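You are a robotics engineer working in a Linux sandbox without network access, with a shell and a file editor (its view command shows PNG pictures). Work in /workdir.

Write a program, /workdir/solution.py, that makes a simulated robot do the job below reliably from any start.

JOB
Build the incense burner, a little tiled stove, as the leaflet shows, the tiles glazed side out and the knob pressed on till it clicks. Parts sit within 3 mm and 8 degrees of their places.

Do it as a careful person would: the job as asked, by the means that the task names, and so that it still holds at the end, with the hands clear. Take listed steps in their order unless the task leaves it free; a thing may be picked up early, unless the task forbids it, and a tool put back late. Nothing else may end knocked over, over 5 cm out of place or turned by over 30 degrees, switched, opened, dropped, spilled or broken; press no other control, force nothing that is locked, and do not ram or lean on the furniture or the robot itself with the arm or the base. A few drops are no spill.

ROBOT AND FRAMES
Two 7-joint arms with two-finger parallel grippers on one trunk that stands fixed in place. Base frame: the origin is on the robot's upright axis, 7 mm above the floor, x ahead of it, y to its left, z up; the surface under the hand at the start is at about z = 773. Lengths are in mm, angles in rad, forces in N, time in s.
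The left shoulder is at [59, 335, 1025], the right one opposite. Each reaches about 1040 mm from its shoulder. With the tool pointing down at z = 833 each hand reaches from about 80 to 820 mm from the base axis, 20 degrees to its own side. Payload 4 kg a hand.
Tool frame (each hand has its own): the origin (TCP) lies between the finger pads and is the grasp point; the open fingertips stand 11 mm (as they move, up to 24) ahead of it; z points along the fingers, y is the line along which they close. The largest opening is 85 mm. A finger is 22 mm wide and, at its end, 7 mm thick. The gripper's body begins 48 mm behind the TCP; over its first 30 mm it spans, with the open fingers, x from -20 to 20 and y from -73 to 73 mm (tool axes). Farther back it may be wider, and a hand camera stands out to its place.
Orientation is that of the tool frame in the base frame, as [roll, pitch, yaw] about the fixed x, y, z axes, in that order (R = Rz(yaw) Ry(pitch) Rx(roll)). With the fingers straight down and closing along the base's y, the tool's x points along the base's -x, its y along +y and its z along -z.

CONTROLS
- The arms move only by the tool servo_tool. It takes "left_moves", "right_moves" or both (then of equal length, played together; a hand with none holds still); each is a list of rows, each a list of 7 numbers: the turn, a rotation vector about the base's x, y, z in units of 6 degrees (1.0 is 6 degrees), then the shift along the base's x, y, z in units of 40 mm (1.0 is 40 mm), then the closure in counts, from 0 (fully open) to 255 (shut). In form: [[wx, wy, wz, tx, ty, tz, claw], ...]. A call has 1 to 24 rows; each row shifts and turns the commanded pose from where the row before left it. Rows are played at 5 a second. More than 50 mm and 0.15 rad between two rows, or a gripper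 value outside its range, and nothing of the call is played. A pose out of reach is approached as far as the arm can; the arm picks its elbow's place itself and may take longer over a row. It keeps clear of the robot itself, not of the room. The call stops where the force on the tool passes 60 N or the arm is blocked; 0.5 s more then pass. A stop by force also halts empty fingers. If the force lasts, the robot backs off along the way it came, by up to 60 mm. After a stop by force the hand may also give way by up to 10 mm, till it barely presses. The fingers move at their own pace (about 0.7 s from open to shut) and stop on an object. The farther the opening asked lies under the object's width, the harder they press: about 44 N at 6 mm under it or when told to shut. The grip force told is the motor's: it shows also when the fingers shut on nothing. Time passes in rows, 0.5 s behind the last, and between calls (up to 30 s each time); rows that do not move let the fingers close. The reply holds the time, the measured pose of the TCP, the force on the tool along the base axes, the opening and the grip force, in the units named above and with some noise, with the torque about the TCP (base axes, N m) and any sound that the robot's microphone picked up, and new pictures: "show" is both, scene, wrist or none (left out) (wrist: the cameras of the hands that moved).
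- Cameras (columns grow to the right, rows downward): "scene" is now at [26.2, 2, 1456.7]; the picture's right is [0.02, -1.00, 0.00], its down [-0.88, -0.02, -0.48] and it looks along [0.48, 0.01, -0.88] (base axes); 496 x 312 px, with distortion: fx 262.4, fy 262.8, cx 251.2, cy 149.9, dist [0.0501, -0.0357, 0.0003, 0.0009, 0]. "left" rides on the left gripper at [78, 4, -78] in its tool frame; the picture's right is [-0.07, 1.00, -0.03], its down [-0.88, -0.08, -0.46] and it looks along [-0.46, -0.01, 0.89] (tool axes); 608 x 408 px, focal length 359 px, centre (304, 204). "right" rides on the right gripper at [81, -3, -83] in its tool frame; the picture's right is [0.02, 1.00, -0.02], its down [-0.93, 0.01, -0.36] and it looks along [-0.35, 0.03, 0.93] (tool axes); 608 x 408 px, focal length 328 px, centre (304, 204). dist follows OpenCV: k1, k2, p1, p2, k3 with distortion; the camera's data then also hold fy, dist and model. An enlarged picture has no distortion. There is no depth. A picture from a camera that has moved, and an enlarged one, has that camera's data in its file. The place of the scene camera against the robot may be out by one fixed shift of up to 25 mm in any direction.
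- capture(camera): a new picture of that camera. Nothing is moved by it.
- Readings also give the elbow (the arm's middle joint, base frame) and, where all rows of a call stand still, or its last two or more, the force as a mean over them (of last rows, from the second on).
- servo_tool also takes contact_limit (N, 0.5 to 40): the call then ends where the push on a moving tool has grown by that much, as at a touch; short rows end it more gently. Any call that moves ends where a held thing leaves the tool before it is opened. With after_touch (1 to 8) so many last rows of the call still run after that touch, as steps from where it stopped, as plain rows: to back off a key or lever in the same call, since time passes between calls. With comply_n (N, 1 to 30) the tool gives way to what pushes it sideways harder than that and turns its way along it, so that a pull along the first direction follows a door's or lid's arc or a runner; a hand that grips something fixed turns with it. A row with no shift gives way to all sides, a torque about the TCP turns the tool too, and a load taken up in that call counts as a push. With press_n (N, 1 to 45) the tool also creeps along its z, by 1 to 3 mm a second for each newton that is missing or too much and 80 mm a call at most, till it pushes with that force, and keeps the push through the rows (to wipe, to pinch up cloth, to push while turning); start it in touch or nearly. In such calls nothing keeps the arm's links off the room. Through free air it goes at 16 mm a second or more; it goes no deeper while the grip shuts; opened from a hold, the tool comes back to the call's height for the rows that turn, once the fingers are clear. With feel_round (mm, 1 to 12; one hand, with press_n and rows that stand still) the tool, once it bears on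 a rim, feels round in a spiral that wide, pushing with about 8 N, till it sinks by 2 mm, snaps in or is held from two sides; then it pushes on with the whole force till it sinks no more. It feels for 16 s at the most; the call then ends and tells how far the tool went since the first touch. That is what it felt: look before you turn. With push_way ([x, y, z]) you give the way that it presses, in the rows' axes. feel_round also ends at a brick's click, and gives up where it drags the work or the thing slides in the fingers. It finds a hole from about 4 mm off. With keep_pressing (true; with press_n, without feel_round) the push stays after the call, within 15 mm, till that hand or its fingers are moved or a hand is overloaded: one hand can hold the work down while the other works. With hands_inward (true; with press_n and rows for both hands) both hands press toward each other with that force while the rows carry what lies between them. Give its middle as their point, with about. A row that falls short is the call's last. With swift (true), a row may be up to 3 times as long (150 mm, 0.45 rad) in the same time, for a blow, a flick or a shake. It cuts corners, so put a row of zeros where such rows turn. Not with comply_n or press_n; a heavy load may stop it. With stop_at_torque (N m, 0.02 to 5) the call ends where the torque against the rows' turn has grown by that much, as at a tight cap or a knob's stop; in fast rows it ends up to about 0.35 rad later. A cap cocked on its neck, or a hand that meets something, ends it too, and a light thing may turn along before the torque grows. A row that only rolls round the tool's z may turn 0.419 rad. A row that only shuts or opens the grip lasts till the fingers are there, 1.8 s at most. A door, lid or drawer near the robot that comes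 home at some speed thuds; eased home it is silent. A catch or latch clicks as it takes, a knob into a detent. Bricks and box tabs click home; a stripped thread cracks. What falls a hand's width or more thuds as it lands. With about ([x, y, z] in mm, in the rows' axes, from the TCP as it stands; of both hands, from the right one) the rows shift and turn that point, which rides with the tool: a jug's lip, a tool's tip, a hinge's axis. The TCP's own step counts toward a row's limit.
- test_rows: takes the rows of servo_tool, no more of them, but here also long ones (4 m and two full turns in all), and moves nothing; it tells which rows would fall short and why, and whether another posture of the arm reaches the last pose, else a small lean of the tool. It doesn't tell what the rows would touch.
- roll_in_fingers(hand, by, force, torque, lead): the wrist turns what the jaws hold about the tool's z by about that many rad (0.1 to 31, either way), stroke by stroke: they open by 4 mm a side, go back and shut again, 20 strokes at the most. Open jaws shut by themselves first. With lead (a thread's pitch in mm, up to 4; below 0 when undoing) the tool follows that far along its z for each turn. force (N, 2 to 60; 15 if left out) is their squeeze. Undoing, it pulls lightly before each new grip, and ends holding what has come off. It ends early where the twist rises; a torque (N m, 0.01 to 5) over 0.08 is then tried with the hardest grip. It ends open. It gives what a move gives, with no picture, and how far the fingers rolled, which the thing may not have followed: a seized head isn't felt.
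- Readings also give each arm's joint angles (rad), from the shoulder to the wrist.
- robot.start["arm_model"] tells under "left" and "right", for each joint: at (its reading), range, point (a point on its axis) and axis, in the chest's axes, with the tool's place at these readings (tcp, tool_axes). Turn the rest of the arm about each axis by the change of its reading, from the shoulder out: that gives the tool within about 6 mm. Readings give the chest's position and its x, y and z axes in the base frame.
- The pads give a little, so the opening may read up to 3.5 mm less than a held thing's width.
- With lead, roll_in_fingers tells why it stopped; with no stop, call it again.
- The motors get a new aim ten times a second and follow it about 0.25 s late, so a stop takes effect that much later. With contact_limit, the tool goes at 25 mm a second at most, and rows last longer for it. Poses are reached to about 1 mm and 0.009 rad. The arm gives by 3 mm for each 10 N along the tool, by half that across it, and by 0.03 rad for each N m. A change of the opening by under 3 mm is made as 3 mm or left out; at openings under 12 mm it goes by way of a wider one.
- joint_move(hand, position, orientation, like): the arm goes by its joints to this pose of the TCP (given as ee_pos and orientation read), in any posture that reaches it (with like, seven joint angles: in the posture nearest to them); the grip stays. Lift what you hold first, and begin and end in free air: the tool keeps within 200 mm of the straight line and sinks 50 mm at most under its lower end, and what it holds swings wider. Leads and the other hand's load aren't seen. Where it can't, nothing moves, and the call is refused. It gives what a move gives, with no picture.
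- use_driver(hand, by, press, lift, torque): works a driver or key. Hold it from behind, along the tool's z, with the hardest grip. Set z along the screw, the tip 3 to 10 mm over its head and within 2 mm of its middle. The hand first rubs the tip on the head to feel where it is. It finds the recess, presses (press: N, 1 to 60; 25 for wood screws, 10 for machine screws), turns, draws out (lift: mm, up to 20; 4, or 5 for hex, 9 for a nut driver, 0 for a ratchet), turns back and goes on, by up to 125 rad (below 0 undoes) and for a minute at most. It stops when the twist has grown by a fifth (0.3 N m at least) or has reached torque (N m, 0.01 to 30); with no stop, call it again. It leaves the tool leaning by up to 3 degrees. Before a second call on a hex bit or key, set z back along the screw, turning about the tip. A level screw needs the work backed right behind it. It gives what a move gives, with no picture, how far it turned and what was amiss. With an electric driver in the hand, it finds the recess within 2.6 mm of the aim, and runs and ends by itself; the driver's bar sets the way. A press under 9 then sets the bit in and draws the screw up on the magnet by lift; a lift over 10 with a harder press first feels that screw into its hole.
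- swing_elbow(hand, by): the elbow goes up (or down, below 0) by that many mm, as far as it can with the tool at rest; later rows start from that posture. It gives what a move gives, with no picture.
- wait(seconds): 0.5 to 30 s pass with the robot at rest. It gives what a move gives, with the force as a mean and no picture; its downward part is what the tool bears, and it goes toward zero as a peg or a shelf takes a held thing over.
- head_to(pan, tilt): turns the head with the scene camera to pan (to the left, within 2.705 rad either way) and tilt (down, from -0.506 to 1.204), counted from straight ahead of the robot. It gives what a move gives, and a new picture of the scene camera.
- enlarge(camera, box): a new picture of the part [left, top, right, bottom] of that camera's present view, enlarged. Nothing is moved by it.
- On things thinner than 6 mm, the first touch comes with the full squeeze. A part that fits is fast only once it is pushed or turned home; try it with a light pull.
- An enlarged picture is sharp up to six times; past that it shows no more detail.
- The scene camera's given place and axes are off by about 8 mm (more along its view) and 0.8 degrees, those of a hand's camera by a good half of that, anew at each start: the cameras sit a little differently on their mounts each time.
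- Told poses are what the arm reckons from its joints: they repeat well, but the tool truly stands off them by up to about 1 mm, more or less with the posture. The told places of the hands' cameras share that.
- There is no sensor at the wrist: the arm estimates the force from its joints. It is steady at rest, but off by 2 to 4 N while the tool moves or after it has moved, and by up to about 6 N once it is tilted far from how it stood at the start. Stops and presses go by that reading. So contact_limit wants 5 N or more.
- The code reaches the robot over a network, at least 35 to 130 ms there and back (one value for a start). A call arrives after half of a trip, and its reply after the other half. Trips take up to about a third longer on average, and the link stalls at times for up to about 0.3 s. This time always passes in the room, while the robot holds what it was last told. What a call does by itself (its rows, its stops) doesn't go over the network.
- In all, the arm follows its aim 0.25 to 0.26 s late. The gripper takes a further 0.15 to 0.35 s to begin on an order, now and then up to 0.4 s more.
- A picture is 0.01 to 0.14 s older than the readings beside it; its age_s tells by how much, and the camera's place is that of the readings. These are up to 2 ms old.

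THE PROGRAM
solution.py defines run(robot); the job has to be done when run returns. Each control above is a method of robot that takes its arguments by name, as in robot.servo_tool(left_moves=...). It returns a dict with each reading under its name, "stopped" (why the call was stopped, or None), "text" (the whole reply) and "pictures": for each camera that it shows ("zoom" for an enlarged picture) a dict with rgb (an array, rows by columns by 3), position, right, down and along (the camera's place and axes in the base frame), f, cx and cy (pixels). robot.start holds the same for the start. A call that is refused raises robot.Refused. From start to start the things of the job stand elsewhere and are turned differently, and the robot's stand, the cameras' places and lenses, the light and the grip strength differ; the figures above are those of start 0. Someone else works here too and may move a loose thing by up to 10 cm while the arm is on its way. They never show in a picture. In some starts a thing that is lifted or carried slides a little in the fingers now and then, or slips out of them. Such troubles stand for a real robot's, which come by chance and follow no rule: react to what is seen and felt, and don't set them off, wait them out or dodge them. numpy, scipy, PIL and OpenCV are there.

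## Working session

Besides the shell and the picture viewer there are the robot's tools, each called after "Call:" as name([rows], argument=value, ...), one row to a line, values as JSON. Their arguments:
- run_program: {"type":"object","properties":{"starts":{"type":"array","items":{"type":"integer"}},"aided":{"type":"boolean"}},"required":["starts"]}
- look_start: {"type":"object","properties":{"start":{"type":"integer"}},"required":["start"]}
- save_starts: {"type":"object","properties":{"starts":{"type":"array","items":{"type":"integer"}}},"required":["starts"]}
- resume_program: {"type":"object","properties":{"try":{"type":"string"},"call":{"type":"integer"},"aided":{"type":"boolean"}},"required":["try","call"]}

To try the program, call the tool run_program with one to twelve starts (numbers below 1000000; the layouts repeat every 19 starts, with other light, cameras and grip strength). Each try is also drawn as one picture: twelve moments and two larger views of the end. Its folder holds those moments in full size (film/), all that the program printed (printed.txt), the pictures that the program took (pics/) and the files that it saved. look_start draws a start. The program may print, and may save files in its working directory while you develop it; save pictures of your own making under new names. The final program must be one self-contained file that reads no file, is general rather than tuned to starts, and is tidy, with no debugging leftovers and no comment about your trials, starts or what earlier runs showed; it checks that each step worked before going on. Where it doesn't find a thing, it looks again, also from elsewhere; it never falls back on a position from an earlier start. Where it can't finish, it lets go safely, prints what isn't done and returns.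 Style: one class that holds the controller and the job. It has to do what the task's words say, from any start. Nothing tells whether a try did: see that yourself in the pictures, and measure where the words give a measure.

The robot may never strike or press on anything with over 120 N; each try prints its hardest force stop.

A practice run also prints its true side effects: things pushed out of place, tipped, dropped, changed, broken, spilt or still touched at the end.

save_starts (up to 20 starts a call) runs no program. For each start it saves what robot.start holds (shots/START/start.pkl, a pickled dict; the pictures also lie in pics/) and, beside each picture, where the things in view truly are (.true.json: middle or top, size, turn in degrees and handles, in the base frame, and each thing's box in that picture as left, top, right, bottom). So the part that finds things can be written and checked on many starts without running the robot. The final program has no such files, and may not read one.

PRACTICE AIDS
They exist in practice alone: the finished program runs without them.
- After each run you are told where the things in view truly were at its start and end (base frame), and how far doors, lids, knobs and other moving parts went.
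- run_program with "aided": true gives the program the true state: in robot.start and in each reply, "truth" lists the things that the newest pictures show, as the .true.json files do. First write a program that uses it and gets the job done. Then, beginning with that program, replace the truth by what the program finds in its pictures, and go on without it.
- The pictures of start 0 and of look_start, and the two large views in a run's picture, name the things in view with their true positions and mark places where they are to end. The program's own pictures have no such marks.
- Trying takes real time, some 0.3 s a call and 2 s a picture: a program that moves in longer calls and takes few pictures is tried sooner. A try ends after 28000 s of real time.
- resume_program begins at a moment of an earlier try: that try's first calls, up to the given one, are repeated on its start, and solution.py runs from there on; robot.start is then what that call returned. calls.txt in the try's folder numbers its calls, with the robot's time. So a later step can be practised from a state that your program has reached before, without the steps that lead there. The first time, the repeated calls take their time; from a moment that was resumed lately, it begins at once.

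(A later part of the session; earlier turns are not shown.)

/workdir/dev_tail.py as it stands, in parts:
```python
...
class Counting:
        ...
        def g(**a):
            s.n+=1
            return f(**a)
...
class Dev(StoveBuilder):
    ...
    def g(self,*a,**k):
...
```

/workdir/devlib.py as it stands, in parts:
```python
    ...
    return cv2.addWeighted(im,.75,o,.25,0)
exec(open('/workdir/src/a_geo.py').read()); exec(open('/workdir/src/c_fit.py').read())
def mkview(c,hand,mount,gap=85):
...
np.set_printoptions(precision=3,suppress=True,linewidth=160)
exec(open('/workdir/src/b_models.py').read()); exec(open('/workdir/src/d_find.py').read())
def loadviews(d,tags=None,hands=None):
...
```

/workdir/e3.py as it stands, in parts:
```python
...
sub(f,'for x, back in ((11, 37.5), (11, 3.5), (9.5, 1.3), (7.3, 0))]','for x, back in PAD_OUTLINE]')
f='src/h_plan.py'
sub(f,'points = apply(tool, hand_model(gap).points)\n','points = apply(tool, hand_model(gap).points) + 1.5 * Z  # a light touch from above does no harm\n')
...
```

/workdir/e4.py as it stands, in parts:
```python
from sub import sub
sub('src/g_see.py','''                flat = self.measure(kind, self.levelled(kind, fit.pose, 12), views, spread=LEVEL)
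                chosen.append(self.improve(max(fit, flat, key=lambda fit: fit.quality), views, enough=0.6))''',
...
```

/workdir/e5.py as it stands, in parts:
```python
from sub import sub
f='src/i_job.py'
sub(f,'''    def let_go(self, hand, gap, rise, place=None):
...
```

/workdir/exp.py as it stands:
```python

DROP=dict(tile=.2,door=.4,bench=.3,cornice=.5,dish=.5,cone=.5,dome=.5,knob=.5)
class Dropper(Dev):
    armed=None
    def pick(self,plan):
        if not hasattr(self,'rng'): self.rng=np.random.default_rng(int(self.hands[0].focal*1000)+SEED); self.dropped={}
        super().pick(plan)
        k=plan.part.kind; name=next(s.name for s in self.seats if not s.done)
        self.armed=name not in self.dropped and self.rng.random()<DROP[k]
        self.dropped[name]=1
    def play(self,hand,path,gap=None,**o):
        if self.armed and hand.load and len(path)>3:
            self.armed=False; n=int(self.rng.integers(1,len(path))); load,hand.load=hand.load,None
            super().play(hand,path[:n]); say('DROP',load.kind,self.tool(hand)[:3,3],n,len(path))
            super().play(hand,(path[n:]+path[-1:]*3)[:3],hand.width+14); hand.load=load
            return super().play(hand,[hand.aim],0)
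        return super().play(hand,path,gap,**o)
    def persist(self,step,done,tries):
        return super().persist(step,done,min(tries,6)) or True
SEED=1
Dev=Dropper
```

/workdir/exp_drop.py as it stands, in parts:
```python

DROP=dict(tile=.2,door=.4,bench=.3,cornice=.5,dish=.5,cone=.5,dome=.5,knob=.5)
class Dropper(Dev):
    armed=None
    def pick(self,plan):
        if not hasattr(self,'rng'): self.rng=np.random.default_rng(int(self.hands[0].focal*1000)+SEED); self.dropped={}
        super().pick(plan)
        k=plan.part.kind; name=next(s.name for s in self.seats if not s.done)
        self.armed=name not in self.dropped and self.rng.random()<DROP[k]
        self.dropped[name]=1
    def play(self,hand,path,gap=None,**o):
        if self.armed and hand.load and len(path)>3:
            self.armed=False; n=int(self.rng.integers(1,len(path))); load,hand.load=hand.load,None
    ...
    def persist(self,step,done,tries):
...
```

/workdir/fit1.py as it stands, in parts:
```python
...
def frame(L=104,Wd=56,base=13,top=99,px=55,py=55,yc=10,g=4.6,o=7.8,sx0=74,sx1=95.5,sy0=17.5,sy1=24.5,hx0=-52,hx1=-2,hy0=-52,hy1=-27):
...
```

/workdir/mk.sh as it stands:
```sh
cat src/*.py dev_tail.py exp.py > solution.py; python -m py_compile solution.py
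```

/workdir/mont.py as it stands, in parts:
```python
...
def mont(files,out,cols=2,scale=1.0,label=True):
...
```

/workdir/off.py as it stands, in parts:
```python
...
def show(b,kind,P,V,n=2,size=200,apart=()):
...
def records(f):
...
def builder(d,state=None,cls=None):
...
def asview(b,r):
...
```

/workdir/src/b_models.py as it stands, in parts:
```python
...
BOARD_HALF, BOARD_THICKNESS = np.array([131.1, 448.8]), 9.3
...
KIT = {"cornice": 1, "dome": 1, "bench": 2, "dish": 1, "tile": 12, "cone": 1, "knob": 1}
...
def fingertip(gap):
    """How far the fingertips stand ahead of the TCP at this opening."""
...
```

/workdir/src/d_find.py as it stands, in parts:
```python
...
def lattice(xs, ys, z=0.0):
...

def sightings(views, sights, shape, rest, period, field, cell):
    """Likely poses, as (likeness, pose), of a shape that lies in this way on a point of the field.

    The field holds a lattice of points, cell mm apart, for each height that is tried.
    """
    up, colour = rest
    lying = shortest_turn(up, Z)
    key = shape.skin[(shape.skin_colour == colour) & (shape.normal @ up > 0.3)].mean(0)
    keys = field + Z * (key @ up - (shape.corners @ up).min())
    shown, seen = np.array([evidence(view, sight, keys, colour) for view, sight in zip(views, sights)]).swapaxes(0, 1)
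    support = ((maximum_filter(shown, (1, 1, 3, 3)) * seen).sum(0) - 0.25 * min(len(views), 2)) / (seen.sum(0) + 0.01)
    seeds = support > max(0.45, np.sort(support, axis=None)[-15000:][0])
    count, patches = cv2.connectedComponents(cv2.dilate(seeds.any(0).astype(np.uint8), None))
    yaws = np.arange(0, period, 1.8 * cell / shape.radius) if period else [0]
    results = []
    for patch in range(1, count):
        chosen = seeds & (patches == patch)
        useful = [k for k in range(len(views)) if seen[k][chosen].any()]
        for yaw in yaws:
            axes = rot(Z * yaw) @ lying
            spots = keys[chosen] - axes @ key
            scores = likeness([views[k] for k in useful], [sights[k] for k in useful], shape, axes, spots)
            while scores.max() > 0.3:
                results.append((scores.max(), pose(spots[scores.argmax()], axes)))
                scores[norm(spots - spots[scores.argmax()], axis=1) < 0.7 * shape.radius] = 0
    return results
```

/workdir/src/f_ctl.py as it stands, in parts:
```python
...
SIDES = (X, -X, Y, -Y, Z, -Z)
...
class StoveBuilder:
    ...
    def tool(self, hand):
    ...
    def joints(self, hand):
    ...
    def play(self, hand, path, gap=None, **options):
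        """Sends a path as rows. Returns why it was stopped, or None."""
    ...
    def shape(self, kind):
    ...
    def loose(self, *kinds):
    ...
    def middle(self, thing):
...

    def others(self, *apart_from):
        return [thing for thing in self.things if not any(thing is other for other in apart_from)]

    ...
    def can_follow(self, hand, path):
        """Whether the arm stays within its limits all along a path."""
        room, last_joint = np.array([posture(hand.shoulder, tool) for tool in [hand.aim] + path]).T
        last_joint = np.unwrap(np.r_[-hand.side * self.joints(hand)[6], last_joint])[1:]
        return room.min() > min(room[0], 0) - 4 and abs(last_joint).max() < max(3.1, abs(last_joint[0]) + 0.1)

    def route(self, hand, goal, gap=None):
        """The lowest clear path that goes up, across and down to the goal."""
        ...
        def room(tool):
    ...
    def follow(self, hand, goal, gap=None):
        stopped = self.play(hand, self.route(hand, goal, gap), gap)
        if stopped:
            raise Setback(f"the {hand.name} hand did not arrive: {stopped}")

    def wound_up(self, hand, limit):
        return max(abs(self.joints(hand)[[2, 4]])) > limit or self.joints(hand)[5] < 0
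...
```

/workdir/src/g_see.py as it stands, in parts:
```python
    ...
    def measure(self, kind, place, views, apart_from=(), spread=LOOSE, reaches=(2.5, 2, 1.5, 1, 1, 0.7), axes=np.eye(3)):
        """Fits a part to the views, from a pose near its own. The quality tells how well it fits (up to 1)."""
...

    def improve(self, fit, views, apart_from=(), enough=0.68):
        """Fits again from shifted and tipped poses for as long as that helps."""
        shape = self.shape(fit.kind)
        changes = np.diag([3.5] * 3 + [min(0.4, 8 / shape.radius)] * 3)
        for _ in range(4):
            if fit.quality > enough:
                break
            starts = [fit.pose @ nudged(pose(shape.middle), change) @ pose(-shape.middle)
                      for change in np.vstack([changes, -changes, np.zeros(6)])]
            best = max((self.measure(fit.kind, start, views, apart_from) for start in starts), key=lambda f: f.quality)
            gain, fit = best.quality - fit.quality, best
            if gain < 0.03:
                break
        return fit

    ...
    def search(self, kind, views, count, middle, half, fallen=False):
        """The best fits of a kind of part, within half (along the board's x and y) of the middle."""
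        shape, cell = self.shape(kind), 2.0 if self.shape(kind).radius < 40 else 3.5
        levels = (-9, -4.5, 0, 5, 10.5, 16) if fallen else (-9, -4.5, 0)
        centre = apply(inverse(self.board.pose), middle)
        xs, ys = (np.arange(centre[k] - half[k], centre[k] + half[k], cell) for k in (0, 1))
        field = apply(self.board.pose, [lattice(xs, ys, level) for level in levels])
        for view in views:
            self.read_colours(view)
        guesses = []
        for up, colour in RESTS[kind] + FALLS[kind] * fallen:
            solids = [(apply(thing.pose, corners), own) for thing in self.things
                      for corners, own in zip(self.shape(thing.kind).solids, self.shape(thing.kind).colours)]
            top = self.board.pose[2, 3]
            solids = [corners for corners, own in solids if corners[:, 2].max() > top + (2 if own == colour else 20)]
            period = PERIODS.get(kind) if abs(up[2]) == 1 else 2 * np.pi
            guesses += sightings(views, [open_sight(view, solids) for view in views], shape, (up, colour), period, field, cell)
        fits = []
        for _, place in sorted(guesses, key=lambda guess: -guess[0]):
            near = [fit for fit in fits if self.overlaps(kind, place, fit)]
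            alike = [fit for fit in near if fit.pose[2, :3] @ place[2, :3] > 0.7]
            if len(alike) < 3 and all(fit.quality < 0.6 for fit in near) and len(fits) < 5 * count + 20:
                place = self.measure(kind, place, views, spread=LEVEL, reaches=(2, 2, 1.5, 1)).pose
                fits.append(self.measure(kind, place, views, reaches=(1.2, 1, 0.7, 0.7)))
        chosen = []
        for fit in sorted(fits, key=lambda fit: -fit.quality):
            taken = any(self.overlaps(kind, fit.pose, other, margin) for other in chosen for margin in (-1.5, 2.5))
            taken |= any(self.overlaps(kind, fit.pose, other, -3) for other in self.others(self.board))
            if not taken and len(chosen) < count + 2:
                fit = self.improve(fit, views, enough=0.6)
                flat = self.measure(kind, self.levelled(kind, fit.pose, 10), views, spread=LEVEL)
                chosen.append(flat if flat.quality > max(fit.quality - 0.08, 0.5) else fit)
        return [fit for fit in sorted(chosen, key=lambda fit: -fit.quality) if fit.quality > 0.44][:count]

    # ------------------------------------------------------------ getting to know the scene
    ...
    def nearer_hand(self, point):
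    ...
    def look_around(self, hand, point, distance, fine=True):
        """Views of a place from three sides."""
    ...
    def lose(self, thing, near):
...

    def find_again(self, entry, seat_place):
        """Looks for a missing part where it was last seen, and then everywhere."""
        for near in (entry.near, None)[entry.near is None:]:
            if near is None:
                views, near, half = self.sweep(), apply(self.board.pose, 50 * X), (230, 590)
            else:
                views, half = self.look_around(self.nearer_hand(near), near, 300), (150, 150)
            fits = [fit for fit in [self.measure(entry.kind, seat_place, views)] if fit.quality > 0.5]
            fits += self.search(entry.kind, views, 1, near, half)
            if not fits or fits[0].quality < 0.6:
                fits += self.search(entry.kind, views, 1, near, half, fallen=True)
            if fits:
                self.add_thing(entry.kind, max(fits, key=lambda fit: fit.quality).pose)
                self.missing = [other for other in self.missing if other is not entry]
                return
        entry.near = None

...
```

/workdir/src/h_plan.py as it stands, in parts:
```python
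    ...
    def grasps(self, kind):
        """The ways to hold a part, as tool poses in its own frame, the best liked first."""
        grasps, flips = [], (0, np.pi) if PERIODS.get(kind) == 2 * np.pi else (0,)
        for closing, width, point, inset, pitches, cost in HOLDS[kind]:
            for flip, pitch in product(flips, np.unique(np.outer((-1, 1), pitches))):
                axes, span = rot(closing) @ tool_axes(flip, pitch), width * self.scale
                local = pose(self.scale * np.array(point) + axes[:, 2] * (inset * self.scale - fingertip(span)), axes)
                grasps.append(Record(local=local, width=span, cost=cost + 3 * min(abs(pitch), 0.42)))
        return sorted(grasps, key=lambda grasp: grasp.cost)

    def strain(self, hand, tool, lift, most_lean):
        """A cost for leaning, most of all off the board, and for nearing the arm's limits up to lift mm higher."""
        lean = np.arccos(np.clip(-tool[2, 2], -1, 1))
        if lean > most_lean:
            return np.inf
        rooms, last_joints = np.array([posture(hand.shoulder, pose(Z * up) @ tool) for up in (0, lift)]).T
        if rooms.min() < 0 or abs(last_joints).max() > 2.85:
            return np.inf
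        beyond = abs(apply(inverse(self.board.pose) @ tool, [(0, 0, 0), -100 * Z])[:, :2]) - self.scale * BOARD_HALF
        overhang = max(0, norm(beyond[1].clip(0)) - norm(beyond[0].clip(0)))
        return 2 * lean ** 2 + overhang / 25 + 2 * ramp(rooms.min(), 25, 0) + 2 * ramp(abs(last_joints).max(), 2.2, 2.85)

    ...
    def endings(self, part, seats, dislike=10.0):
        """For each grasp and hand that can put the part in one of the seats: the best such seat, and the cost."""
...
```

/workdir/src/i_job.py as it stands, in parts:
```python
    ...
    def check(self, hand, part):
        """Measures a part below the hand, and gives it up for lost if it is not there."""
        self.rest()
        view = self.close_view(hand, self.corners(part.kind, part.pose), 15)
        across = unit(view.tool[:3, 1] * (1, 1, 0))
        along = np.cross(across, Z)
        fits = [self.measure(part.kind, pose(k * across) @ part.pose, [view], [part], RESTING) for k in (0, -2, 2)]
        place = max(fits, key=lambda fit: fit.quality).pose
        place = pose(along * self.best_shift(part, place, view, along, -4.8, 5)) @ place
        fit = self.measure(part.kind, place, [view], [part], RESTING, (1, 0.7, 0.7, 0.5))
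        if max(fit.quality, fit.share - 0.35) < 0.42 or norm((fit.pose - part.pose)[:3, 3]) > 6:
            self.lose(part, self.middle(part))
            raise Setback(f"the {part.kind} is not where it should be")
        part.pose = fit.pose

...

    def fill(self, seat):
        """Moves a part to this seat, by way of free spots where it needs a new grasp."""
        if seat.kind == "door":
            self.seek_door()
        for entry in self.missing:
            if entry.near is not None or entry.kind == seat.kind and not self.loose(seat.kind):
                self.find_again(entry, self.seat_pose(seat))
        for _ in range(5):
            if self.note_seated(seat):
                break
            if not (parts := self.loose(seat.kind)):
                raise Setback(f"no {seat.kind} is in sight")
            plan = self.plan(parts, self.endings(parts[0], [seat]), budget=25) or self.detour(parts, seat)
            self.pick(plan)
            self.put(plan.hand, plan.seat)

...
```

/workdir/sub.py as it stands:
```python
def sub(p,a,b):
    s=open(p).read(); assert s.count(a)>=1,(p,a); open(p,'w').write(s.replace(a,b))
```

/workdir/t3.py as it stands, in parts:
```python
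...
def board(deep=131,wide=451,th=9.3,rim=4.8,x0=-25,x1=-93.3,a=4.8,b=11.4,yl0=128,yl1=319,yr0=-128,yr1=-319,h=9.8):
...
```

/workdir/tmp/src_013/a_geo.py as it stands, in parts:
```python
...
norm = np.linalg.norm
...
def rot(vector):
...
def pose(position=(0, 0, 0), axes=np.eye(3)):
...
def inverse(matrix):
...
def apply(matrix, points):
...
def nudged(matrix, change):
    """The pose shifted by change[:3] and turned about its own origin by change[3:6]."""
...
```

```bash
cd /workdir && cp -r src src_ctx4 && cat > e1.py <<'E'
from sub import sub
sub('src/d_find.py','''def sightings(views, sights, shape, rest, period, field, cell):
    """Likely poses, as (likeness, pose), of a shape that lies in this way on a point of the field.

    The field holds a lattice of points, cell mm apart, for each height that is tried.
    """''','''def sightings(views, sights, shape, rest, period, field):
    """Likely poses, as (likeness, pose), of a shape that lies in this way on a point of the field.

    The field holds a lattice of points, one cell apart, for each height that is tried, and how remote each point is.
    """''')
sub('src/d_find.py','keys = field + Z','keys = field.points + Z')
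sub('src/d_find.py','''    seeds = support > max(0.45, np.sort(support, axis=None)[-15000:][0])
''','''    rank = (support > 0.45) * (support + 1 / (1 + field.remoteness / 30))
    seeds = rank > np.sort(rank, axis=None)[-15000:][0]
''')
sub('src/d_find.py','1.8 * cell / shape','1.8 * field.cell / shape')
sub('src/f_ctl.py','''    def others(self, *apart_from):''','''    def beyond(self, points, inset=0.0):
        """How far points lie outside the board's outline, or outside one that is inset from it."""
        outside = abs(apply(inverse(self.board.pose), points)[..., :2]) - self.scale * BOARD_HALF + inset
        return norm(outside.clip(0), axis=-1)

    def others(self, *apart_from):''')
sub('src/h_plan.py','''        beyond = abs(apply(inverse(self.board.pose) @ tool, [(0, 0, 0), -100 * Z])[:, :2]) - self.scale * BOARD_HALF
        overhang = max(0, norm(beyond[1].clip(0)) - norm(beyond[0].clip(0)))
''','''        overhang = max(0, self.beyond(apply(tool, -100 * Z)) - self.beyond(tool[:3, 3]))
''')
sub('src/g_see.py','''        field = apply(self.board.pose, [lattice(xs, ys, level) for level in levels])
''','''        points = apply(self.board.pose, [lattice(xs, ys, level) for level in levels])
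        field = Record(points=points, cell=cell, remoteness=self.beyond(points, 8))
''')
sub('src/g_see.py','own) for thing in self.things\n','own) for thing in self.others(self.board)\n')
sub('src/g_see.py','period, field, cell)','period, field)')
sub('src/g_see.py','''        return [fit for fit in sorted(chosen, key=lambda fit: -fit.quality) if fit.quality > 0.44][:count]
''','''        for fit in chosen:
            fit.quality -= self.beyond(self.middle(fit)) / 1000
        return [fit for fit in sorted(chosen, key=lambda fit: -fit.quality) if fit.quality > 0.44][:count]
''')
sub('src/g_see.py','''                views, half = self.look_around(self.nearer_hand(near), near, 300), (150, 150)
''','''                views, half = self.look_around(self.nearer_hand(near), near, 300), (150, 150)
                self.review(near, views)
''')
sub('src/g_see.py','''    def find_again(self, entry''','''    def review(self, near, views):
        """Measures the parts around a place anew, as a falling one may have hit them."""
        for part in self.loose("door", *KIT):
            if norm(self.middle(part) - near) < 90:
                fit = self.improve(self.measure(part.kind, part.pose, views, [part]), views, [part], 0.55)
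                if fit.quality > 0.44:
                    part.pose = fit.pose
                else:
                    self.lose(part, self.middle(part))

    def find_again(self, entry''')
sub('src/f_ctl.py','''        return room.min() > min(room[0], 0) - 4 and abs(last_joint).max() < max(3.1, abs(last_joint[0]) + 0.1)
''','''        may_turn = self.joints(hand)[5] < 0 or abs(last_joint).max() < max(3.1, abs(last_joint[0]) + 0.1)
        return may_turn and room.min() > min(room[0], 0) - 4
''')
sub('src/f_ctl.py','''        """Whether the arm stays within its limits all along a path."""''','''        """Whether the arm stays within its limits all along a path; a wrist that is bent backward is not foreseen."""''')
sub('src/f_ctl.py','''        stopped = self.play(hand, self.route(hand, goal, gap), gap)
        if stopped:
''','''        stopped = self.play(hand, self.route(hand, goal, gap), gap)
        if stopped and not self.readings["stopped"]:
            stopped = self.play(hand, self.route(hand, goal, gap), gap)
        if stopped:
''')
sub('src/h_plan.py','''                grasps.append(Record(local=local, width=span, cost=cost + 3 * min(abs(pitch), 0.42)))
''','''                x, _, z = apply(inverse(local), self.shape(kind).skin).T
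                if ((abs(x) < 9) & (z < fingertip(span) - 2)).any():
                    grasps.append(Record(local=local, width=span, cost=cost + 3 * min(abs(pitch), 0.42)))
''')
sub('src/i_job.py','''            plan = self.plan(parts, self.endings(''','''            parts = [part for part in parts if self.on_stove(part)] or parts
            plan = self.plan(parts, self.endings(''')
sub('src/i_job.py','''    def fill(self, seat):''','''    def on_stove(self, part):
        return (abs(apply(inverse(self.frame.pose), self.middle(part))) < self.shape("frame").high)[:2].all()

    def fill(self, seat):''')
E
python e1.py; cat > t41.py <<'E'
from off import *
np.set_printoptions(precision=2,suppress=True,linewidth=200)
ims=[]
for a in sys.argv[1:]:
    run,n,kind=a.split(':'); n=int(n); d='runs/'+run
    R=[r for r in records(d+'/views.pkl') if n<=r['n']<n+3]
    b=builder(d,R[0]['state']); V=[asview(b,r) for r in R]
    e=[e for e in b.missing if e.kind==kind and e.near is not None][0]
    t=time.time(); k=len(b.missing); b.review(e.near,V); print(a,'lost',len(b.missing)-k,'%.1f'%(time.time()-t))
    for fallen in (False,True):
        t=time.time(); F=b.search(kind,V,1,e.near,(150,150),fallen)
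        for f in F: print('  ',fallen,'q%.2f s%.2f c%.2f'%(f.quality,f.share,f.colour),f.pose[:3,3],f.pose[2,:3],'%.1fs'%(time.time()-t))
    if F: ims+=show(b,kind,F[0].pose,V,3,200)
mont(ims,'tmp/a.png',6)
E
sed -n '390,396p;548,554p' runs/017_start64/log.txt | grep view;  sed -n '79,85p' runs/017_start64/log.txt | grep view
```

```text
   view 56 find_again
   view 90 find_again
   view 22 find_again
```

```bash
cd /workdir && python t41.py 017_start42:25:bench 017_start38:38:tile 017_start38:78:tile 017_start64:56:tile 017_start64:90:tile 017_start64:22:bench
```

```text
017_start42:25:bench lost 0 0.4
   True q0.78 s0.83 c0.89 [ 539.31 -193.82  825.14] [-0.01  0.   -1.  ] 8.3s
017_start38:38:tile lost 0 0.9
   True q0.80 s0.83 c0.98 [ 461.03 -110.5   796.64] [-0.   -0.96 -0.28] 20.1s
017_start38:78:tile lost 0 0.4
   True q0.68 s0.71 c0.97 [ 425.19 -140.24  784.24] [-0.02  0.94  0.34] 13.1s
017_start64:56:tile lost 0 0.4
   True q0.67 s0.76 c0.98 [436.94 364.55 782.1 ] [-0.26  0.97 -0.  ] 13.4s
017_start64:90:tile lost 0 0.1
   True q0.54 s0.57 c0.94 [533.12 185.18 813.28] [-0.05  0.95 -0.31] 13.2s
017_start64:22:bench lost 0 0.3
   False q0.51 s0.58 c0.75 [476.82 201.21 784.55] [0.19 0.01 0.98] 2.1s
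   True q0.51 s0.58 c0.75 [476.82 201.21 784.55] [0.19 0.01 0.98] 13.8s
```

View /workdir/tmp/a.png

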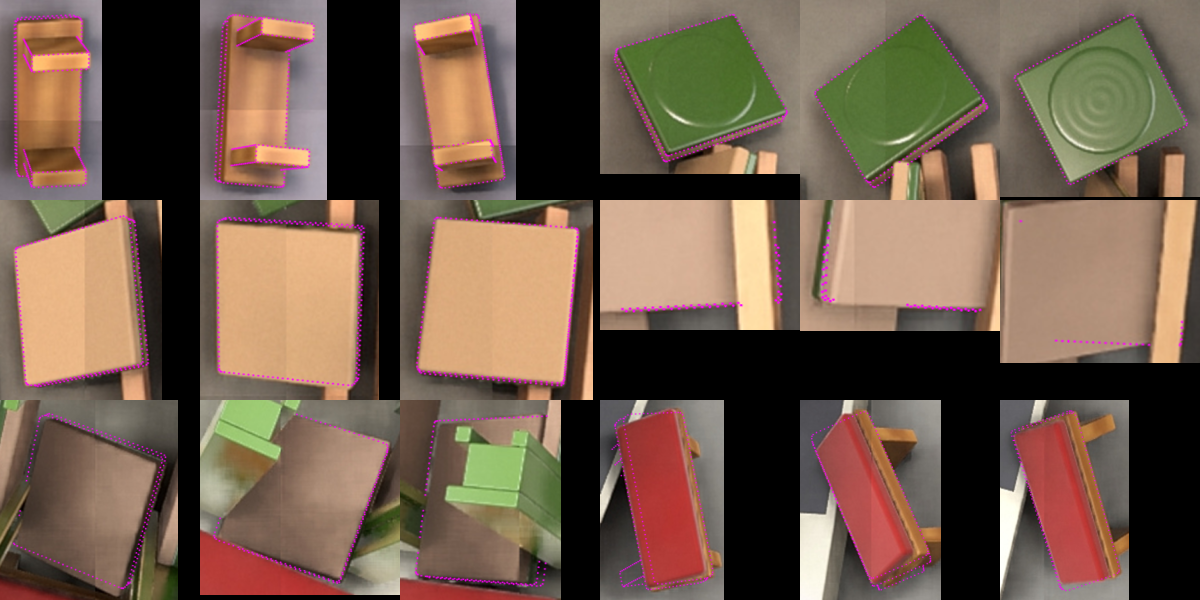

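```bash
cd /workdir && cat > e2.py <<'E'
from sub import sub
sub('src/g_see.py','''        """Fits again from shifted and tipped poses for as long as that helps."""
        shape = self.shape(fit.kind)
        changes = np.diag([3.5] * 3 + [min(0.4, 8 / shape.radius)] * 3)
        for _ in range(4):
            if fit.quality > enough:
                break
            starts = [fit.pose @ nudged(pose(shape.middle), change) @ pose(-shape.middle)
                      for change in np.vstack([changes, -changes, np.zeros(6)])]
            best = max((self.measure(fit.kind, start, views, apart_from) for start in starts), key=lambda f: f.quality)
''','''        """Fits again from shifted and turned poses for as long as that helps."""
        shape = self.shape(fit.kind)
        angle = min(0.4, 8 / shape.radius)
        turns = [(shape.middle, angle * side) for side in SIDES] + [(shape.high * Z, 0.4 * side) for side in SIDES[:4]]
        if fit.kind == "tile" and abs(fit.pose[2, 2]) < 0.9:
            turns.append((shape.middle, Y * np.pi / 2))
        changes = [pose(pivot, rot(by)) @ pose(-pivot) for pivot, by in turns] + [pose(3.5 * side) for side in (0 * Z, *SIDES)]
        for _ in range(4):
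            if fit.quality > enough:
                break
            best = best_fit(self.measure(fit.kind, fit.pose @ change, views, apart_from) for change in changes)
''')
sub('src/g_see.py','def improve(self, fit, views, apart_from=(), enough=0.68):','def improve(self, fit, views, apart_from, enough):')
sub('src/g_see.py','self.improve(fit, views, enough=0.6)','self.improve(fit, views, (), 0.85 if fallen else 0.6)')
sub('src/g_see.py','max(fits, key=lambda fit: fit.quality).pose','best_fit(fits).pose')
sub('src/i_job.py','max(fits, key=lambda fit: fit.quality).pose','best_fit(fits).pose')
open('src/c_fit.py','a').write('''

def best_fit(fits):
    return max(fits, key=lambda fit: fit.quality)
''')
E
python e2.py; python t41.py 017_start42:25:bench 017_start38:38:tile 017_start38:78:tile 017_start64:56:tile 017_start64:90:tile 017_start64:22:bench; python vw.py 017_start64 56 57 58; cp tmp/a.png tmp/b.png
```

```text
017_start42:25:bench lost 0 0.4
   True q0.79 s0.84 c0.89 [ 539.33 -193.82  824.88] [-0.01  0.   -1.  ] 9.9s
017_start38:38:tile lost 0 1.1
   True q0.80 s0.84 c0.98 [ 461.02 -110.5   796.71] [-0.01 -0.96 -0.29] 20.8s
017_start38:78:tile lost 0 0.3
   True q0.69 s0.71 c0.97 [ 425.23 -140.3   784.38] [-0.02  0.94  0.34] 13.2s
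017_start64:56:tile lost 0 0.3
   True q0.83 s0.87 c0.96 [440.43 362.33 802.63] [-0.    0.91 -0.42] 14.3s
017_start64:90:tile lost 0 0.1
   True q0.64 s0.68 c0.95 [533.03 185.56 817.77] [ 0.05  0.92 -0.39] 13.7s
017_start64:22:bench lost 0 0.3
   False q0.51 s0.58 c0.75 [476.82 201.21 784.55] [0.19 0.01 0.98] 2.1s
   True q0.51 s0.58 c0.75 [476.82 201.21 784.55] [0.19 0.01 0.98] 13.5s
```

View /workdir/tmp/b.png

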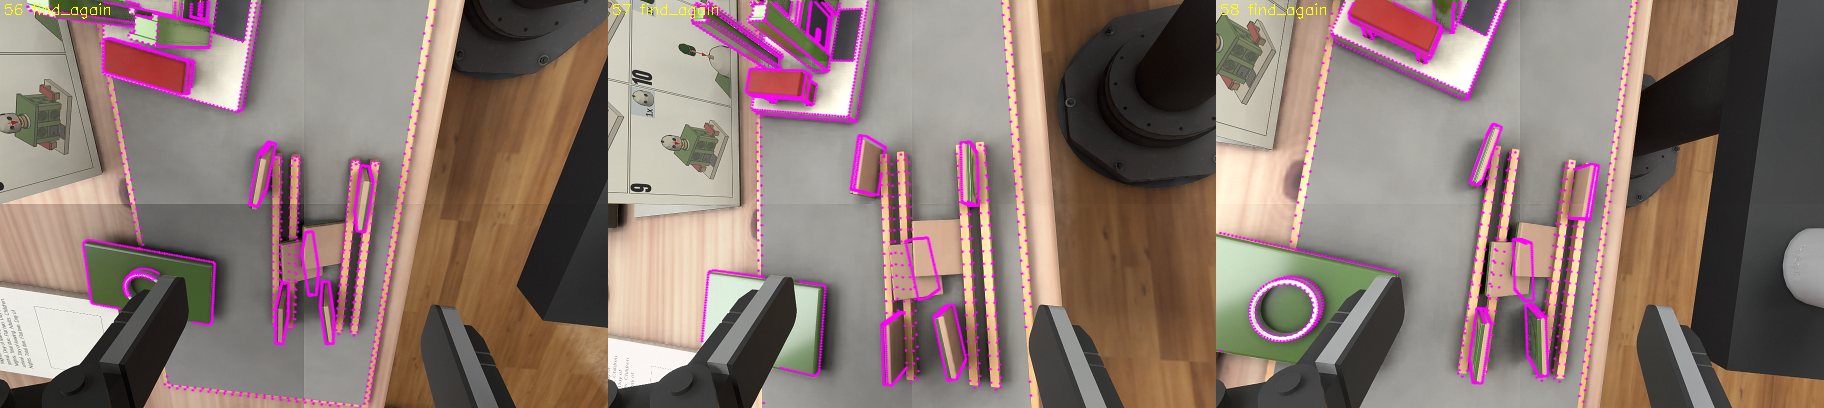

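```bash
cd /workdir && cat > t42.py <<'E'
from off import *
np.set_printoptions(precision=2,suppress=True,linewidth=200)
for d in sorted(glob.glob('runs/01[457]_start*')):
    if not os.path.exists(d+'/views.pkl'): continue
    A=records(d+'/views.pkl'); cnt=0
    for i,r in enumerate(A):
        if r['tag']=='find_again' and A[i-1]['tag']!='find_again' and cnt<4:
            b=builder(d,r['state']); E=[e for e in b.missing if e.near is not None]
            if not E: continue
            cnt+=1
            V=[asview(b,x) for x in A[i:i+3]]; o=''
            for p in b.loose('door',*KIT):
                if norm(b.middle(p)-E[0].near)<110:
                    f=b.measure(p.kind,p.pose,V,[p]); g=b.improve(f,V,[p],.62)
                    o+=' %s %.2f'%(p.kind[:2],f.quality)+('>%.2f(%.0f)'%(g.quality,norm((g.pose-p.pose)[:3,3])) if g is not f else '')
            print(d[5:],r['n'],E[0].kind,o)
E
sed -i '1a import os' t42.py; python t42.py
```

```text
015_start25 84 dish 
015_start25 97 knob 
017_start38 25 bench 
017_start38 38 tile  ti 0.30>0.74(4) co 0.83
017_start38 54 tile 
017_start38 64 tile  ti 0.75
017_start41 26 bench 
017_start41 55 tile  ti 0.68 co 0.88
017_start41 68 tile 
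017_start41 75 tile 
017_start42 25 bench  di 0.77 ti 0.73 ti 0.65 co 0.83
017_start42 49 bench 
017_start64 22 bench  ti 0.72
017_start64 33 bench  ti 0.72
017_start64 56 tile  ti 0.70 ti 0.68 ti 0.21>0.24(6)
017_start64 70 tile  ti 0.77 ti 0.77 ti 0.73 ti 0.81
017_start65 22 bench 
017_start65 75 cornice 
017_start65 82 dish 
017_start65 98 knob 
```

```bash
cd /workdir && cat > e3.py <<'E'
from sub import sub
sub('src/g_see.py','''near) < 90:
                fit = self.improve(self.measure(part.kind, part.pose, views, [part]), views, [part], 0.55)
                if fit.quality > 0.44:
                    part.pose = fit.pose
                else:
''','''near) < 130:
                fit = self.improve(self.measure(part.kind, part.pose, views, [part]), views, [part], 0.55)
                if fit.quality > 0.5:
                    part.pose = fit.pose
                elif fit.count > 80:
''')
E
python e3.py; python t41.py 017_start64:56:tile; sed -i 's/^SEED=1/SEED=2/; s/tile=.2,/tile=.12,/' exp_drop.py; cp exp_drop.py exp.py; sh mk.sh
```

```text
017_start64:56:tile lost 1 0.8
   True q0.80 s0.83 c0.97 [403.73 361.11 786.02] [-0.01  0.92  0.39] 16.1s
```

Call:
run_program(starts=[39,40,43,44,57,61])

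```text
start 39: the program ran to its end; ended at 1153 s after 711 calls; force stops 0; side effects: none; picture: runs/018_start39/film.png
truly, at the start (base frame, mm): model stove frame middle [532.0, 72.0, 843.0], turned -29.0 degrees; model bench middle [398.0, 447.0, 810.0], turned -61.0 degrees; model bench middle [495.0, -332.0, 810.0], turned 97.0 degrees; fire door tile middle [471.0, -168.0, 814.0], turned -85.0 degrees; stove tile middle [433.0, 281.0, 814.0], turned 95.0 degrees; stove tile middle [427.0, 348.0, 814.0], turned 95.0 degrees; stove tile middle [465.0, -101.0, 814.0], turned 95.0 degrees; stove tile middle [439.0, 214.0, 814.0], turned -85.0 degrees; stove tile middle [476.0, -235.0, 814.0], turned 95.0 degrees; stove tile middle [508.0, 220.0, 814.0], turned 95.0 degrees; stove tile middle [502.0, 287.0, 814.0], turned 95.0 degrees; stove tile middle [496.0, 354.0, 814.0], turned 95.0 degrees; stove tile middle [550.0, -88.0, 814.0], turned 93.0 degrees; stove tile middle [539.0, -162.0, 814.0], turned -84.0 degrees; stove tile middle [545.0, -229.0, 814.0], turned 95.0 degrees; stove cornice middle [596.0, 412.0, 806.0], turned 159.0 degrees
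truly, at the end (base frame, mm): model stove frame middle [532.0, 72.0, 843.0], turned -30.0 degrees; model bench middle [611.0, 37.0, 821.0], turned -30.0 degrees; model bench middle [462.0, 123.0, 821.0], turned 150.0 degrees; fire door tile middle [499.0, 69.0, 830.0], turned -30.0 degrees; stove tile middle [547.0, 41.0, 872.0], turned -30.0 degrees; stove tile middle [585.0, 51.0, 872.0], turned 60.0 degrees; stove tile middle [499.0, 69.0, 872.0], turned -30.0 degrees; stove tile middle [547.0, 42.0, 830.0], turned -30.0 degrees; stove tile middle [488.0, 107.0, 830.0], turned -120.0 degrees; stove tile middle [574.0, 90.0, 872.0], turned 151.0 degrees; stove tile middle [574.0, 90.0, 830.0], turned 150.0 degrees; stove tile middle [585.0, 52.0, 830.0], turned 60.0 degrees; stove tile middle [525.0, 117.0, 872.0], turned 150.0 degrees; stove tile middle [488.0, 107.0, 872.0], turned -120.0 degrees; stove tile middle [526.0, 117.0, 830.0], turned 150.0 degrees; stove cornice middle [537.0, 80.0, 899.0], turned 150.0 degrees
the bench slipped from the left hand
the tile slipped from the right hand
the tile slipped from the left hand
the cone slipped from the right hand
the dome slipped from the right hand
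the knob slipped from the left hand
The incense burner is built.

start 40: the program ran to its end; ended at 1608 s after 1062 calls; force stops 0; side effects: none; picture: runs/018_start40/film.png
truly, at the start (base frame, mm): model stove frame middle [473.0, 27.0, 829.0], turned -102.0 degrees; model bench middle [335.0, 424.0, 796.0], turned -141.0 degrees; model bench middle [495.0, -289.0, 796.0], turned -111.0 degrees; fire door tile middle [383.0, 172.0, 800.0], turned 95.0 degrees; stove tile middle [309.0, 233.0, 800.0], turned 95.0 degrees; stove tile middle [303.0, 300.0, 800.0], turned 95.0 degrees; stove tile middle [341.0, -149.0, 800.0], turned 95.0 degrees; stove tile middle [347.0, -216.0, 800.0], turned 95.0 degrees; stove tile middle [371.0, -272.0, 800.0], turned 96.0 degrees; stove tile middle [314.0, 166.0, 800.0], turned 95.0 degrees; stove tile middle [355.0, 247.0, 800.0], turned -76.0 degrees; stove tile middle [372.0, 306.0, 800.0], turned 95.0 degrees; stove tile middle [381.0, -139.0, 800.0], turned 114.0 degrees; stove tile middle [416.0, -210.0, 800.0], turned 95.0 degrees; stove tile middle [422.0, -277.0, 800.0], turned 95.0 degrees; stove cornice middle [521.0, 285.0, 791.0], turned 25.0 degrees
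truly, at the end (base frame, mm): model stove frame middle [470.0, 30.0, 829.0], turned -104.0 degrees; model bench middle [499.0, 111.0, 807.0], turned 76.0 degrees; model bench middle [459.0, -56.0, 807.0], turned 76.0 degrees; fire door tile middle [458.0, 61.0, 816.0], turned -103.0 degrees; stove tile middle [500.0, -6.0, 857.0], turned 77.0 degrees; stove tile middle [492.0, 82.0, 857.0], turned 167.0 degrees; stove tile middle [446.0, 7.0, 857.0], turned -104.0 degrees; stove tile middle [513.0, 48.0, 857.0], turned 76.0 degrees; stove tile middle [465.0, -26.0, 816.0], turned -13.0 degrees; stove tile middle [466.0, -26.0, 857.0], turned -14.0 degrees; stove tile middle [446.0, 7.0, 816.0], turned -104.0 degrees; stove tile middle [459.0, 61.0, 857.0], turned -104.0 degrees; stove cornice middle [478.0, 28.0, 884.0], turned 76.0 degrees; incense cone middle [483.0, 30.0, 911.0], turned -50.0 degrees; stove dome middle [478.0, 28.0, 917.0], turned 150.0 degrees; dome knob middle [478.0, 28.0, 950.0], turned -143.0 degrees
the bench slipped from the right hand
the fingers did not get the bench
the tile slipped from the left hand
the cone slipped from the right hand
no cone is in sight
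no cone is in sight
no cone is in sight
no cone is in sight
no cone is in sight
Not done: cone

start 43: the program ran to its end; ended at 1131 s after 763 calls; force stops 0; side effects: none; picture: runs/018_start43/film.png
truly, at the start (base frame, mm): model stove frame middle [563.0, 46.0, 831.0], turned -80.0 degrees; model bench middle [434.0, 368.0, 796.0], turned 78.0 degrees; model bench middle [568.0, -345.0, 800.0], turned 85.0 degrees; fire door tile middle [451.0, -170.0, 804.0], turned 87.0 degrees; stove tile middle [469.0, 236.0, 804.0], turned 86.0 degrees; stove tile middle [429.0, 305.0, 804.0], turned 100.0 degrees; stove tile middle [419.0, -109.0, 804.0], turned 85.0 degrees; stove tile middle [413.0, -173.0, 804.0], turned 85.0 degrees; stove tile middle [408.0, -236.0, 804.0], turned 85.0 degrees; stove tile middle [490.0, 180.0, 804.0], turned 86.0 degrees; stove tile middle [515.0, 248.0, 804.0], turned 85.0 degrees; stove tile middle [501.0, 300.0, 804.0], turned 85.0 degrees; stove tile middle [461.0, -100.0, 804.0], turned 69.0 degrees; stove tile middle [444.0, 190.0, 804.0], turned 85.0 degrees; stove tile middle [452.0, -250.0, 804.0], turned 96.0 degrees; stove cornice middle [588.0, 405.0, 796.0], turned 133.0 degrees
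truly, at the end (base frame, mm): model stove frame middle [564.0, 46.0, 831.0], turned -79.0 degrees; model bench middle [589.0, -33.0, 810.0], turned 101.0 degrees; model bench middle [550.0, 166.0, 800.0], turned -75.0 degrees; fire door tile middle [541.0, 68.0, 819.0], turned -78.0 degrees; stove tile middle [562.0, 98.0, 819.0], turned -169.0 degrees; stove tile middle [593.0, 78.0, 819.0], turned 102.0 degrees; stove tile middle [604.0, 27.0, 819.0], turned 101.0 degrees; stove tile middle [561.0, 99.0, 858.0], turned -169.0 degrees; stove tile middle [551.0, 16.0, 819.0], turned -79.0 degrees; stove tile middle [593.0, 78.0, 858.0], turned 102.0 degrees; stove tile middle [582.0, -4.0, 858.0], turned 11.0 degrees; stove tile middle [583.0, -4.0, 819.0], turned 11.0 degrees; stove tile middle [552.0, 16.0, 858.0], turned -79.0 degrees; stove tile middle [603.0, 26.0, 858.0], turned 102.0 degrees; stove tile middle [541.0, 67.0, 858.0], turned -78.0 degrees; stove cornice middle [572.0, 49.0, 884.0], turned -79.0 degrees
the door slipped from the right hand
the frame is not where it was
the frame is not where it was
the tile slipped from the left hand
the cornice slipped from the left hand
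the dome slipped from the right hand
The incense burner is built.

start 44: the program ran to its end; ended at 1012 s after 622 calls; force stops 0; side effects: none; picture: runs/018_start44/film.png
truly, at the start (base frame, mm): model stove frame middle [416.0, 38.0, 830.0], turned -102.0 degrees; fire door tile middle [342.0, -129.0, 801.0], turned 85.0 degrees; stove tile middle [330.0, -264.0, 801.0], turned 85.0 degrees; stove cornice middle [482.0, 317.0, 793.0], turned -126.0 degrees; incense dish middle [439.0, -125.0, 789.0], turned -132.0 degrees; incense cone middle [383.0, -236.0, 792.0], turned 131.0 degrees; stove dome middle [422.0, -291.0, 810.0], turned 172.0 degrees; dome knob middle [439.0, -218.0, 788.0], turned -84.0 degrees; stove leaflet middle [600.0, -21.0, 904.0], turned -95.0 degrees; stove work board middle [381.0, 28.0, 781.0], turned -95.0 degrees; rechargeable battery middle [600.0, -269.0, 778.0], turned 124.0 degrees; rechargeable battery middle [534.0, -322.0, 778.0], turned 58.0 degrees; tax form pad middle [692.0, 372.0, 775.0], turned -99.0 degrees; guest card printer print button middle [834.0, 154.0, 874.0], slid to -0.0 (shut 0.0, open 3.0); rechargeable battery middle [671.0, -362.0, 778.0], turned 60.0 degrees; candle snuffer middle [518.0, -473.0, 787.0], turned -97.0 degrees
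truly, at the end (base frame, mm): model stove frame middle [418.0, 38.0, 830.0], turned -102.0 degrees; stove cornice middle [427.0, 37.0, 886.0], turned -102.0 degrees; incense dish middle [427.0, 37.0, 899.0], turned 96.0 degrees; stove dome middle [427.0, 38.0, 919.0], turned -108.0 degrees; dome knob middle [427.0, 38.0, 952.0], turned -54.0 degrees; candle lighter trigger button middle [325.0, -578.0, 795.0], slid to -0.0 (shut 0.0, open 3.0); candle lighter middle [335.0, -582.0, 781.0], turned -111.0 degrees; candle snuffer middle [518.0, -473.0, 787.0], turned -97.0 degrees; raclette cheese slice middle [278.0, -696.0, 787.0], turned 95.0 degrees; raclette pan middle [514.0, -713.0, 782.0], turned -131.0 degrees; raclette cheese slice middle [272.0, -765.0, 787.0], turned 90.0 degrees; lid middle [706.0, 597.0, 858.0], turned 111.0 degrees; snack board middle [272.0, -765.0, 777.0], turned 89.0 degrees; morris board middle [488.0, 802.0, 778.0], turned 85.0 degrees; raclette pan middle [443.0, -820.0, 782.0], turned -148.0 degrees; honey jar middle [706.0, 597.0, 816.0], turned 111.0 degrees
truly, parts that move: guest card printer print button slides from 0 (shut) to 3 (open) mm: -0 at the start, -0 to -0 on the way, -0 at the end; candle lighter trigger button slides from 0 (shut) to 3 (open) mm: -0 at the start, -0 to -0 on the way, -0 at the end
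the bench slipped from the left hand
no hand can take the bench as it lies
no hand can take the bench as it lies
no hand can take the bench as it lies
no hand can take the bench as it lies
no hand can take the bench as it lies
Not done: right bench

start 57: the program ran to its end; ended at 1037 s after 628 calls; force stops 0; side effects: none; picture: runs/018_start57/film.png
truly, at the start (base frame, mm): model stove frame middle [490.0, 16.0, 831.0], turned 161.0 degrees; model bench middle [519.0, 258.0, 798.0], turned -3.0 degrees; model bench middle [590.0, -389.0, 798.0], turned 32.0 degrees; fire door tile middle [395.0, -204.0, 802.0], turned 87.0 degrees; stove tile middle [399.0, 254.0, 802.0], turned 82.0 degrees; stove tile middle [403.0, 315.0, 802.0], turned 71.0 degrees; stove tile middle [399.0, -137.0, 802.0], turned 87.0 degrees; stove tile middle [417.0, 175.0, 802.0], turned 87.0 degrees; stove tile middle [391.0, -270.0, 802.0], turned 87.0 degrees; stove tile middle [485.0, 171.0, 802.0], turned 87.0 degrees; stove tile middle [462.0, 245.0, 802.0], turned 89.0 degrees; stove tile middle [493.0, 304.0, 802.0], turned 87.0 degrees; stove tile middle [448.0, -136.0, 802.0], turned 78.0 degrees; stove tile middle [464.0, -208.0, 802.0], turned 87.0 degrees; stove tile middle [460.0, -274.0, 802.0], turned 87.0 degrees; stove cornice middle [603.0, 349.0, 794.0], turned 130.0 degrees
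truly, at the end (base frame, mm): model stove frame middle [491.0, 16.0, 831.0], turned 161.0 degrees; model bench middle [408.0, 36.0, 809.0], turned -19.0 degrees; model bench middle [569.0, -20.0, 809.0], turned 160.0 degrees; stove tile middle [453.0, -10.0, 818.0], turned -19.0 degrees; stove tile middle [505.0, -28.0, 818.0], turned -19.0 degrees; stove tile middle [470.0, 42.0, 818.0], turned 161.0 degrees; stove tile middle [471.0, 42.0, 859.0], turned 161.0 degrees; stove tile middle [453.0, -10.0, 859.0], turned -19.0 degrees; stove tile middle [540.0, -11.0, 818.0], turned 71.0 degrees; stove tile middle [522.0, 24.0, 859.0], turned 160.0 degrees; stove tile middle [436.0, 26.0, 859.0], turned -109.0 degrees; stove tile middle [437.0, 26.0, 818.0], turned -109.0 degrees; stove cornice middle [488.0, 8.0, 886.0], turned -20.0 degrees; incense dish middle [489.0, 8.0, 898.0], turned 56.0 degrees; stove dome middle [488.0, 8.0, 918.0], turned 88.0 degrees; dome knob middle [488.0, 8.0, 950.0], turned -116.0 degrees
the bench slipped from the right hand
the tile slipped from the left hand
the cone slipped from the left hand
the knob slipped from the left hand
The incense burner is built.

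start 61: the program ran to its end; ended at 1515 s after 1029 calls; force stops 0; side effects: kachel dome on the floor; kachel dome is still touched; picture: runs/018_start61/film.png
truly, at the start (base frame, mm): model stove frame middle [507.0, 146.0, 840.0], turned -87.0 degrees; model bench middle [340.0, 574.0, 809.0], turned -64.0 degrees; model bench middle [480.0, -196.0, 809.0], turned 1.0 degrees; fire door tile middle [433.0, 311.0, 812.0], turned 94.0 degrees; stove tile middle [387.0, 364.0, 812.0], turned 110.0 degrees; stove tile middle [387.0, 298.0, 812.0], turned 103.0 degrees; stove tile middle [358.0, 436.0, 812.0], turned -86.0 degrees; stove tile middle [372.0, -79.0, 812.0], turned 78.0 degrees; stove tile middle [395.0, -112.0, 812.0], turned 95.0 degrees; stove tile middle [387.0, 3.0, 812.0], turned -86.0 degrees; stove tile middle [429.0, 376.0, 812.0], turned 94.0 degrees; stove tile middle [425.0, 440.0, 812.0], turned 95.0 degrees; stove tile middle [454.0, 7.0, 812.0], turned 94.0 degrees; stove tile middle [458.0, -58.0, 812.0], turned 94.0 degrees; stove tile middle [462.0, -122.0, 812.0], turned 94.0 degrees; stove cornice middle [527.0, 437.0, 804.0], turned 160.0 degrees
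truly, at the end (base frame, mm): model stove frame middle [508.0, 146.0, 840.0], turned -87.0 degrees; model bench middle [521.0, 64.0, 819.0], turned 93.0 degrees; model bench middle [513.0, 229.0, 819.0], turned -87.0 degrees; fire door tile middle [488.0, 171.0, 828.0], turned -87.0 degrees; stove tile middle [514.0, 199.0, 828.0], turned -177.0 degrees; stove tile middle [542.0, 174.0, 828.0], turned 93.0 degrees; stove tile middle [545.0, 120.0, 828.0], turned 93.0 degrees; stove tile middle [492.0, 119.0, 828.0], turned -87.0 degrees; stove tile middle [491.0, 118.0, 868.0], turned -88.0 degrees; stove tile middle [489.0, 171.0, 868.0], turned -87.0 degrees; stove tile middle [545.0, 120.0, 868.0], turned 93.0 degrees; stove cornice middle [517.0, 145.0, 894.0], turned 93.0 degrees; incense dish middle [518.0, 146.0, 906.0], turned 39.0 degrees; incense cone middle [518.0, 147.0, 920.0], turned 177.0 degrees; stove dome middle [134.0, -107.0, 69.0], turned -40.0 degrees; dome knob middle [500.0, 14.0, 800.0], turned -74.0 degrees
the bench slipped from the left hand
the door slipped from the left hand
the cornice slipped from the left hand
the dish slipped from the left hand
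the cone slipped from the right hand
the dome slipped from the left hand
no dome is in sight
no dome is in sight
no dome is in sight
no dome is in sight
no dome is in sight
CRASH ()
    ~~~~~~~^^
  File "solution.py", line 1686, in build
    and all(self.persist(partial(self.fill, seat), lambda: seat.done, 9) for seat in self.seats)):
        ~~~^^^^^^^^^^^^^^^^^^^^^^^^^^^^^^^^^^^^^^^^^^^^^^^^^^^^^^^^^^^^^^^^^^^^^^^^^^^^^^^^^^^^^
RuntimeError: generator raised StopIteration
```

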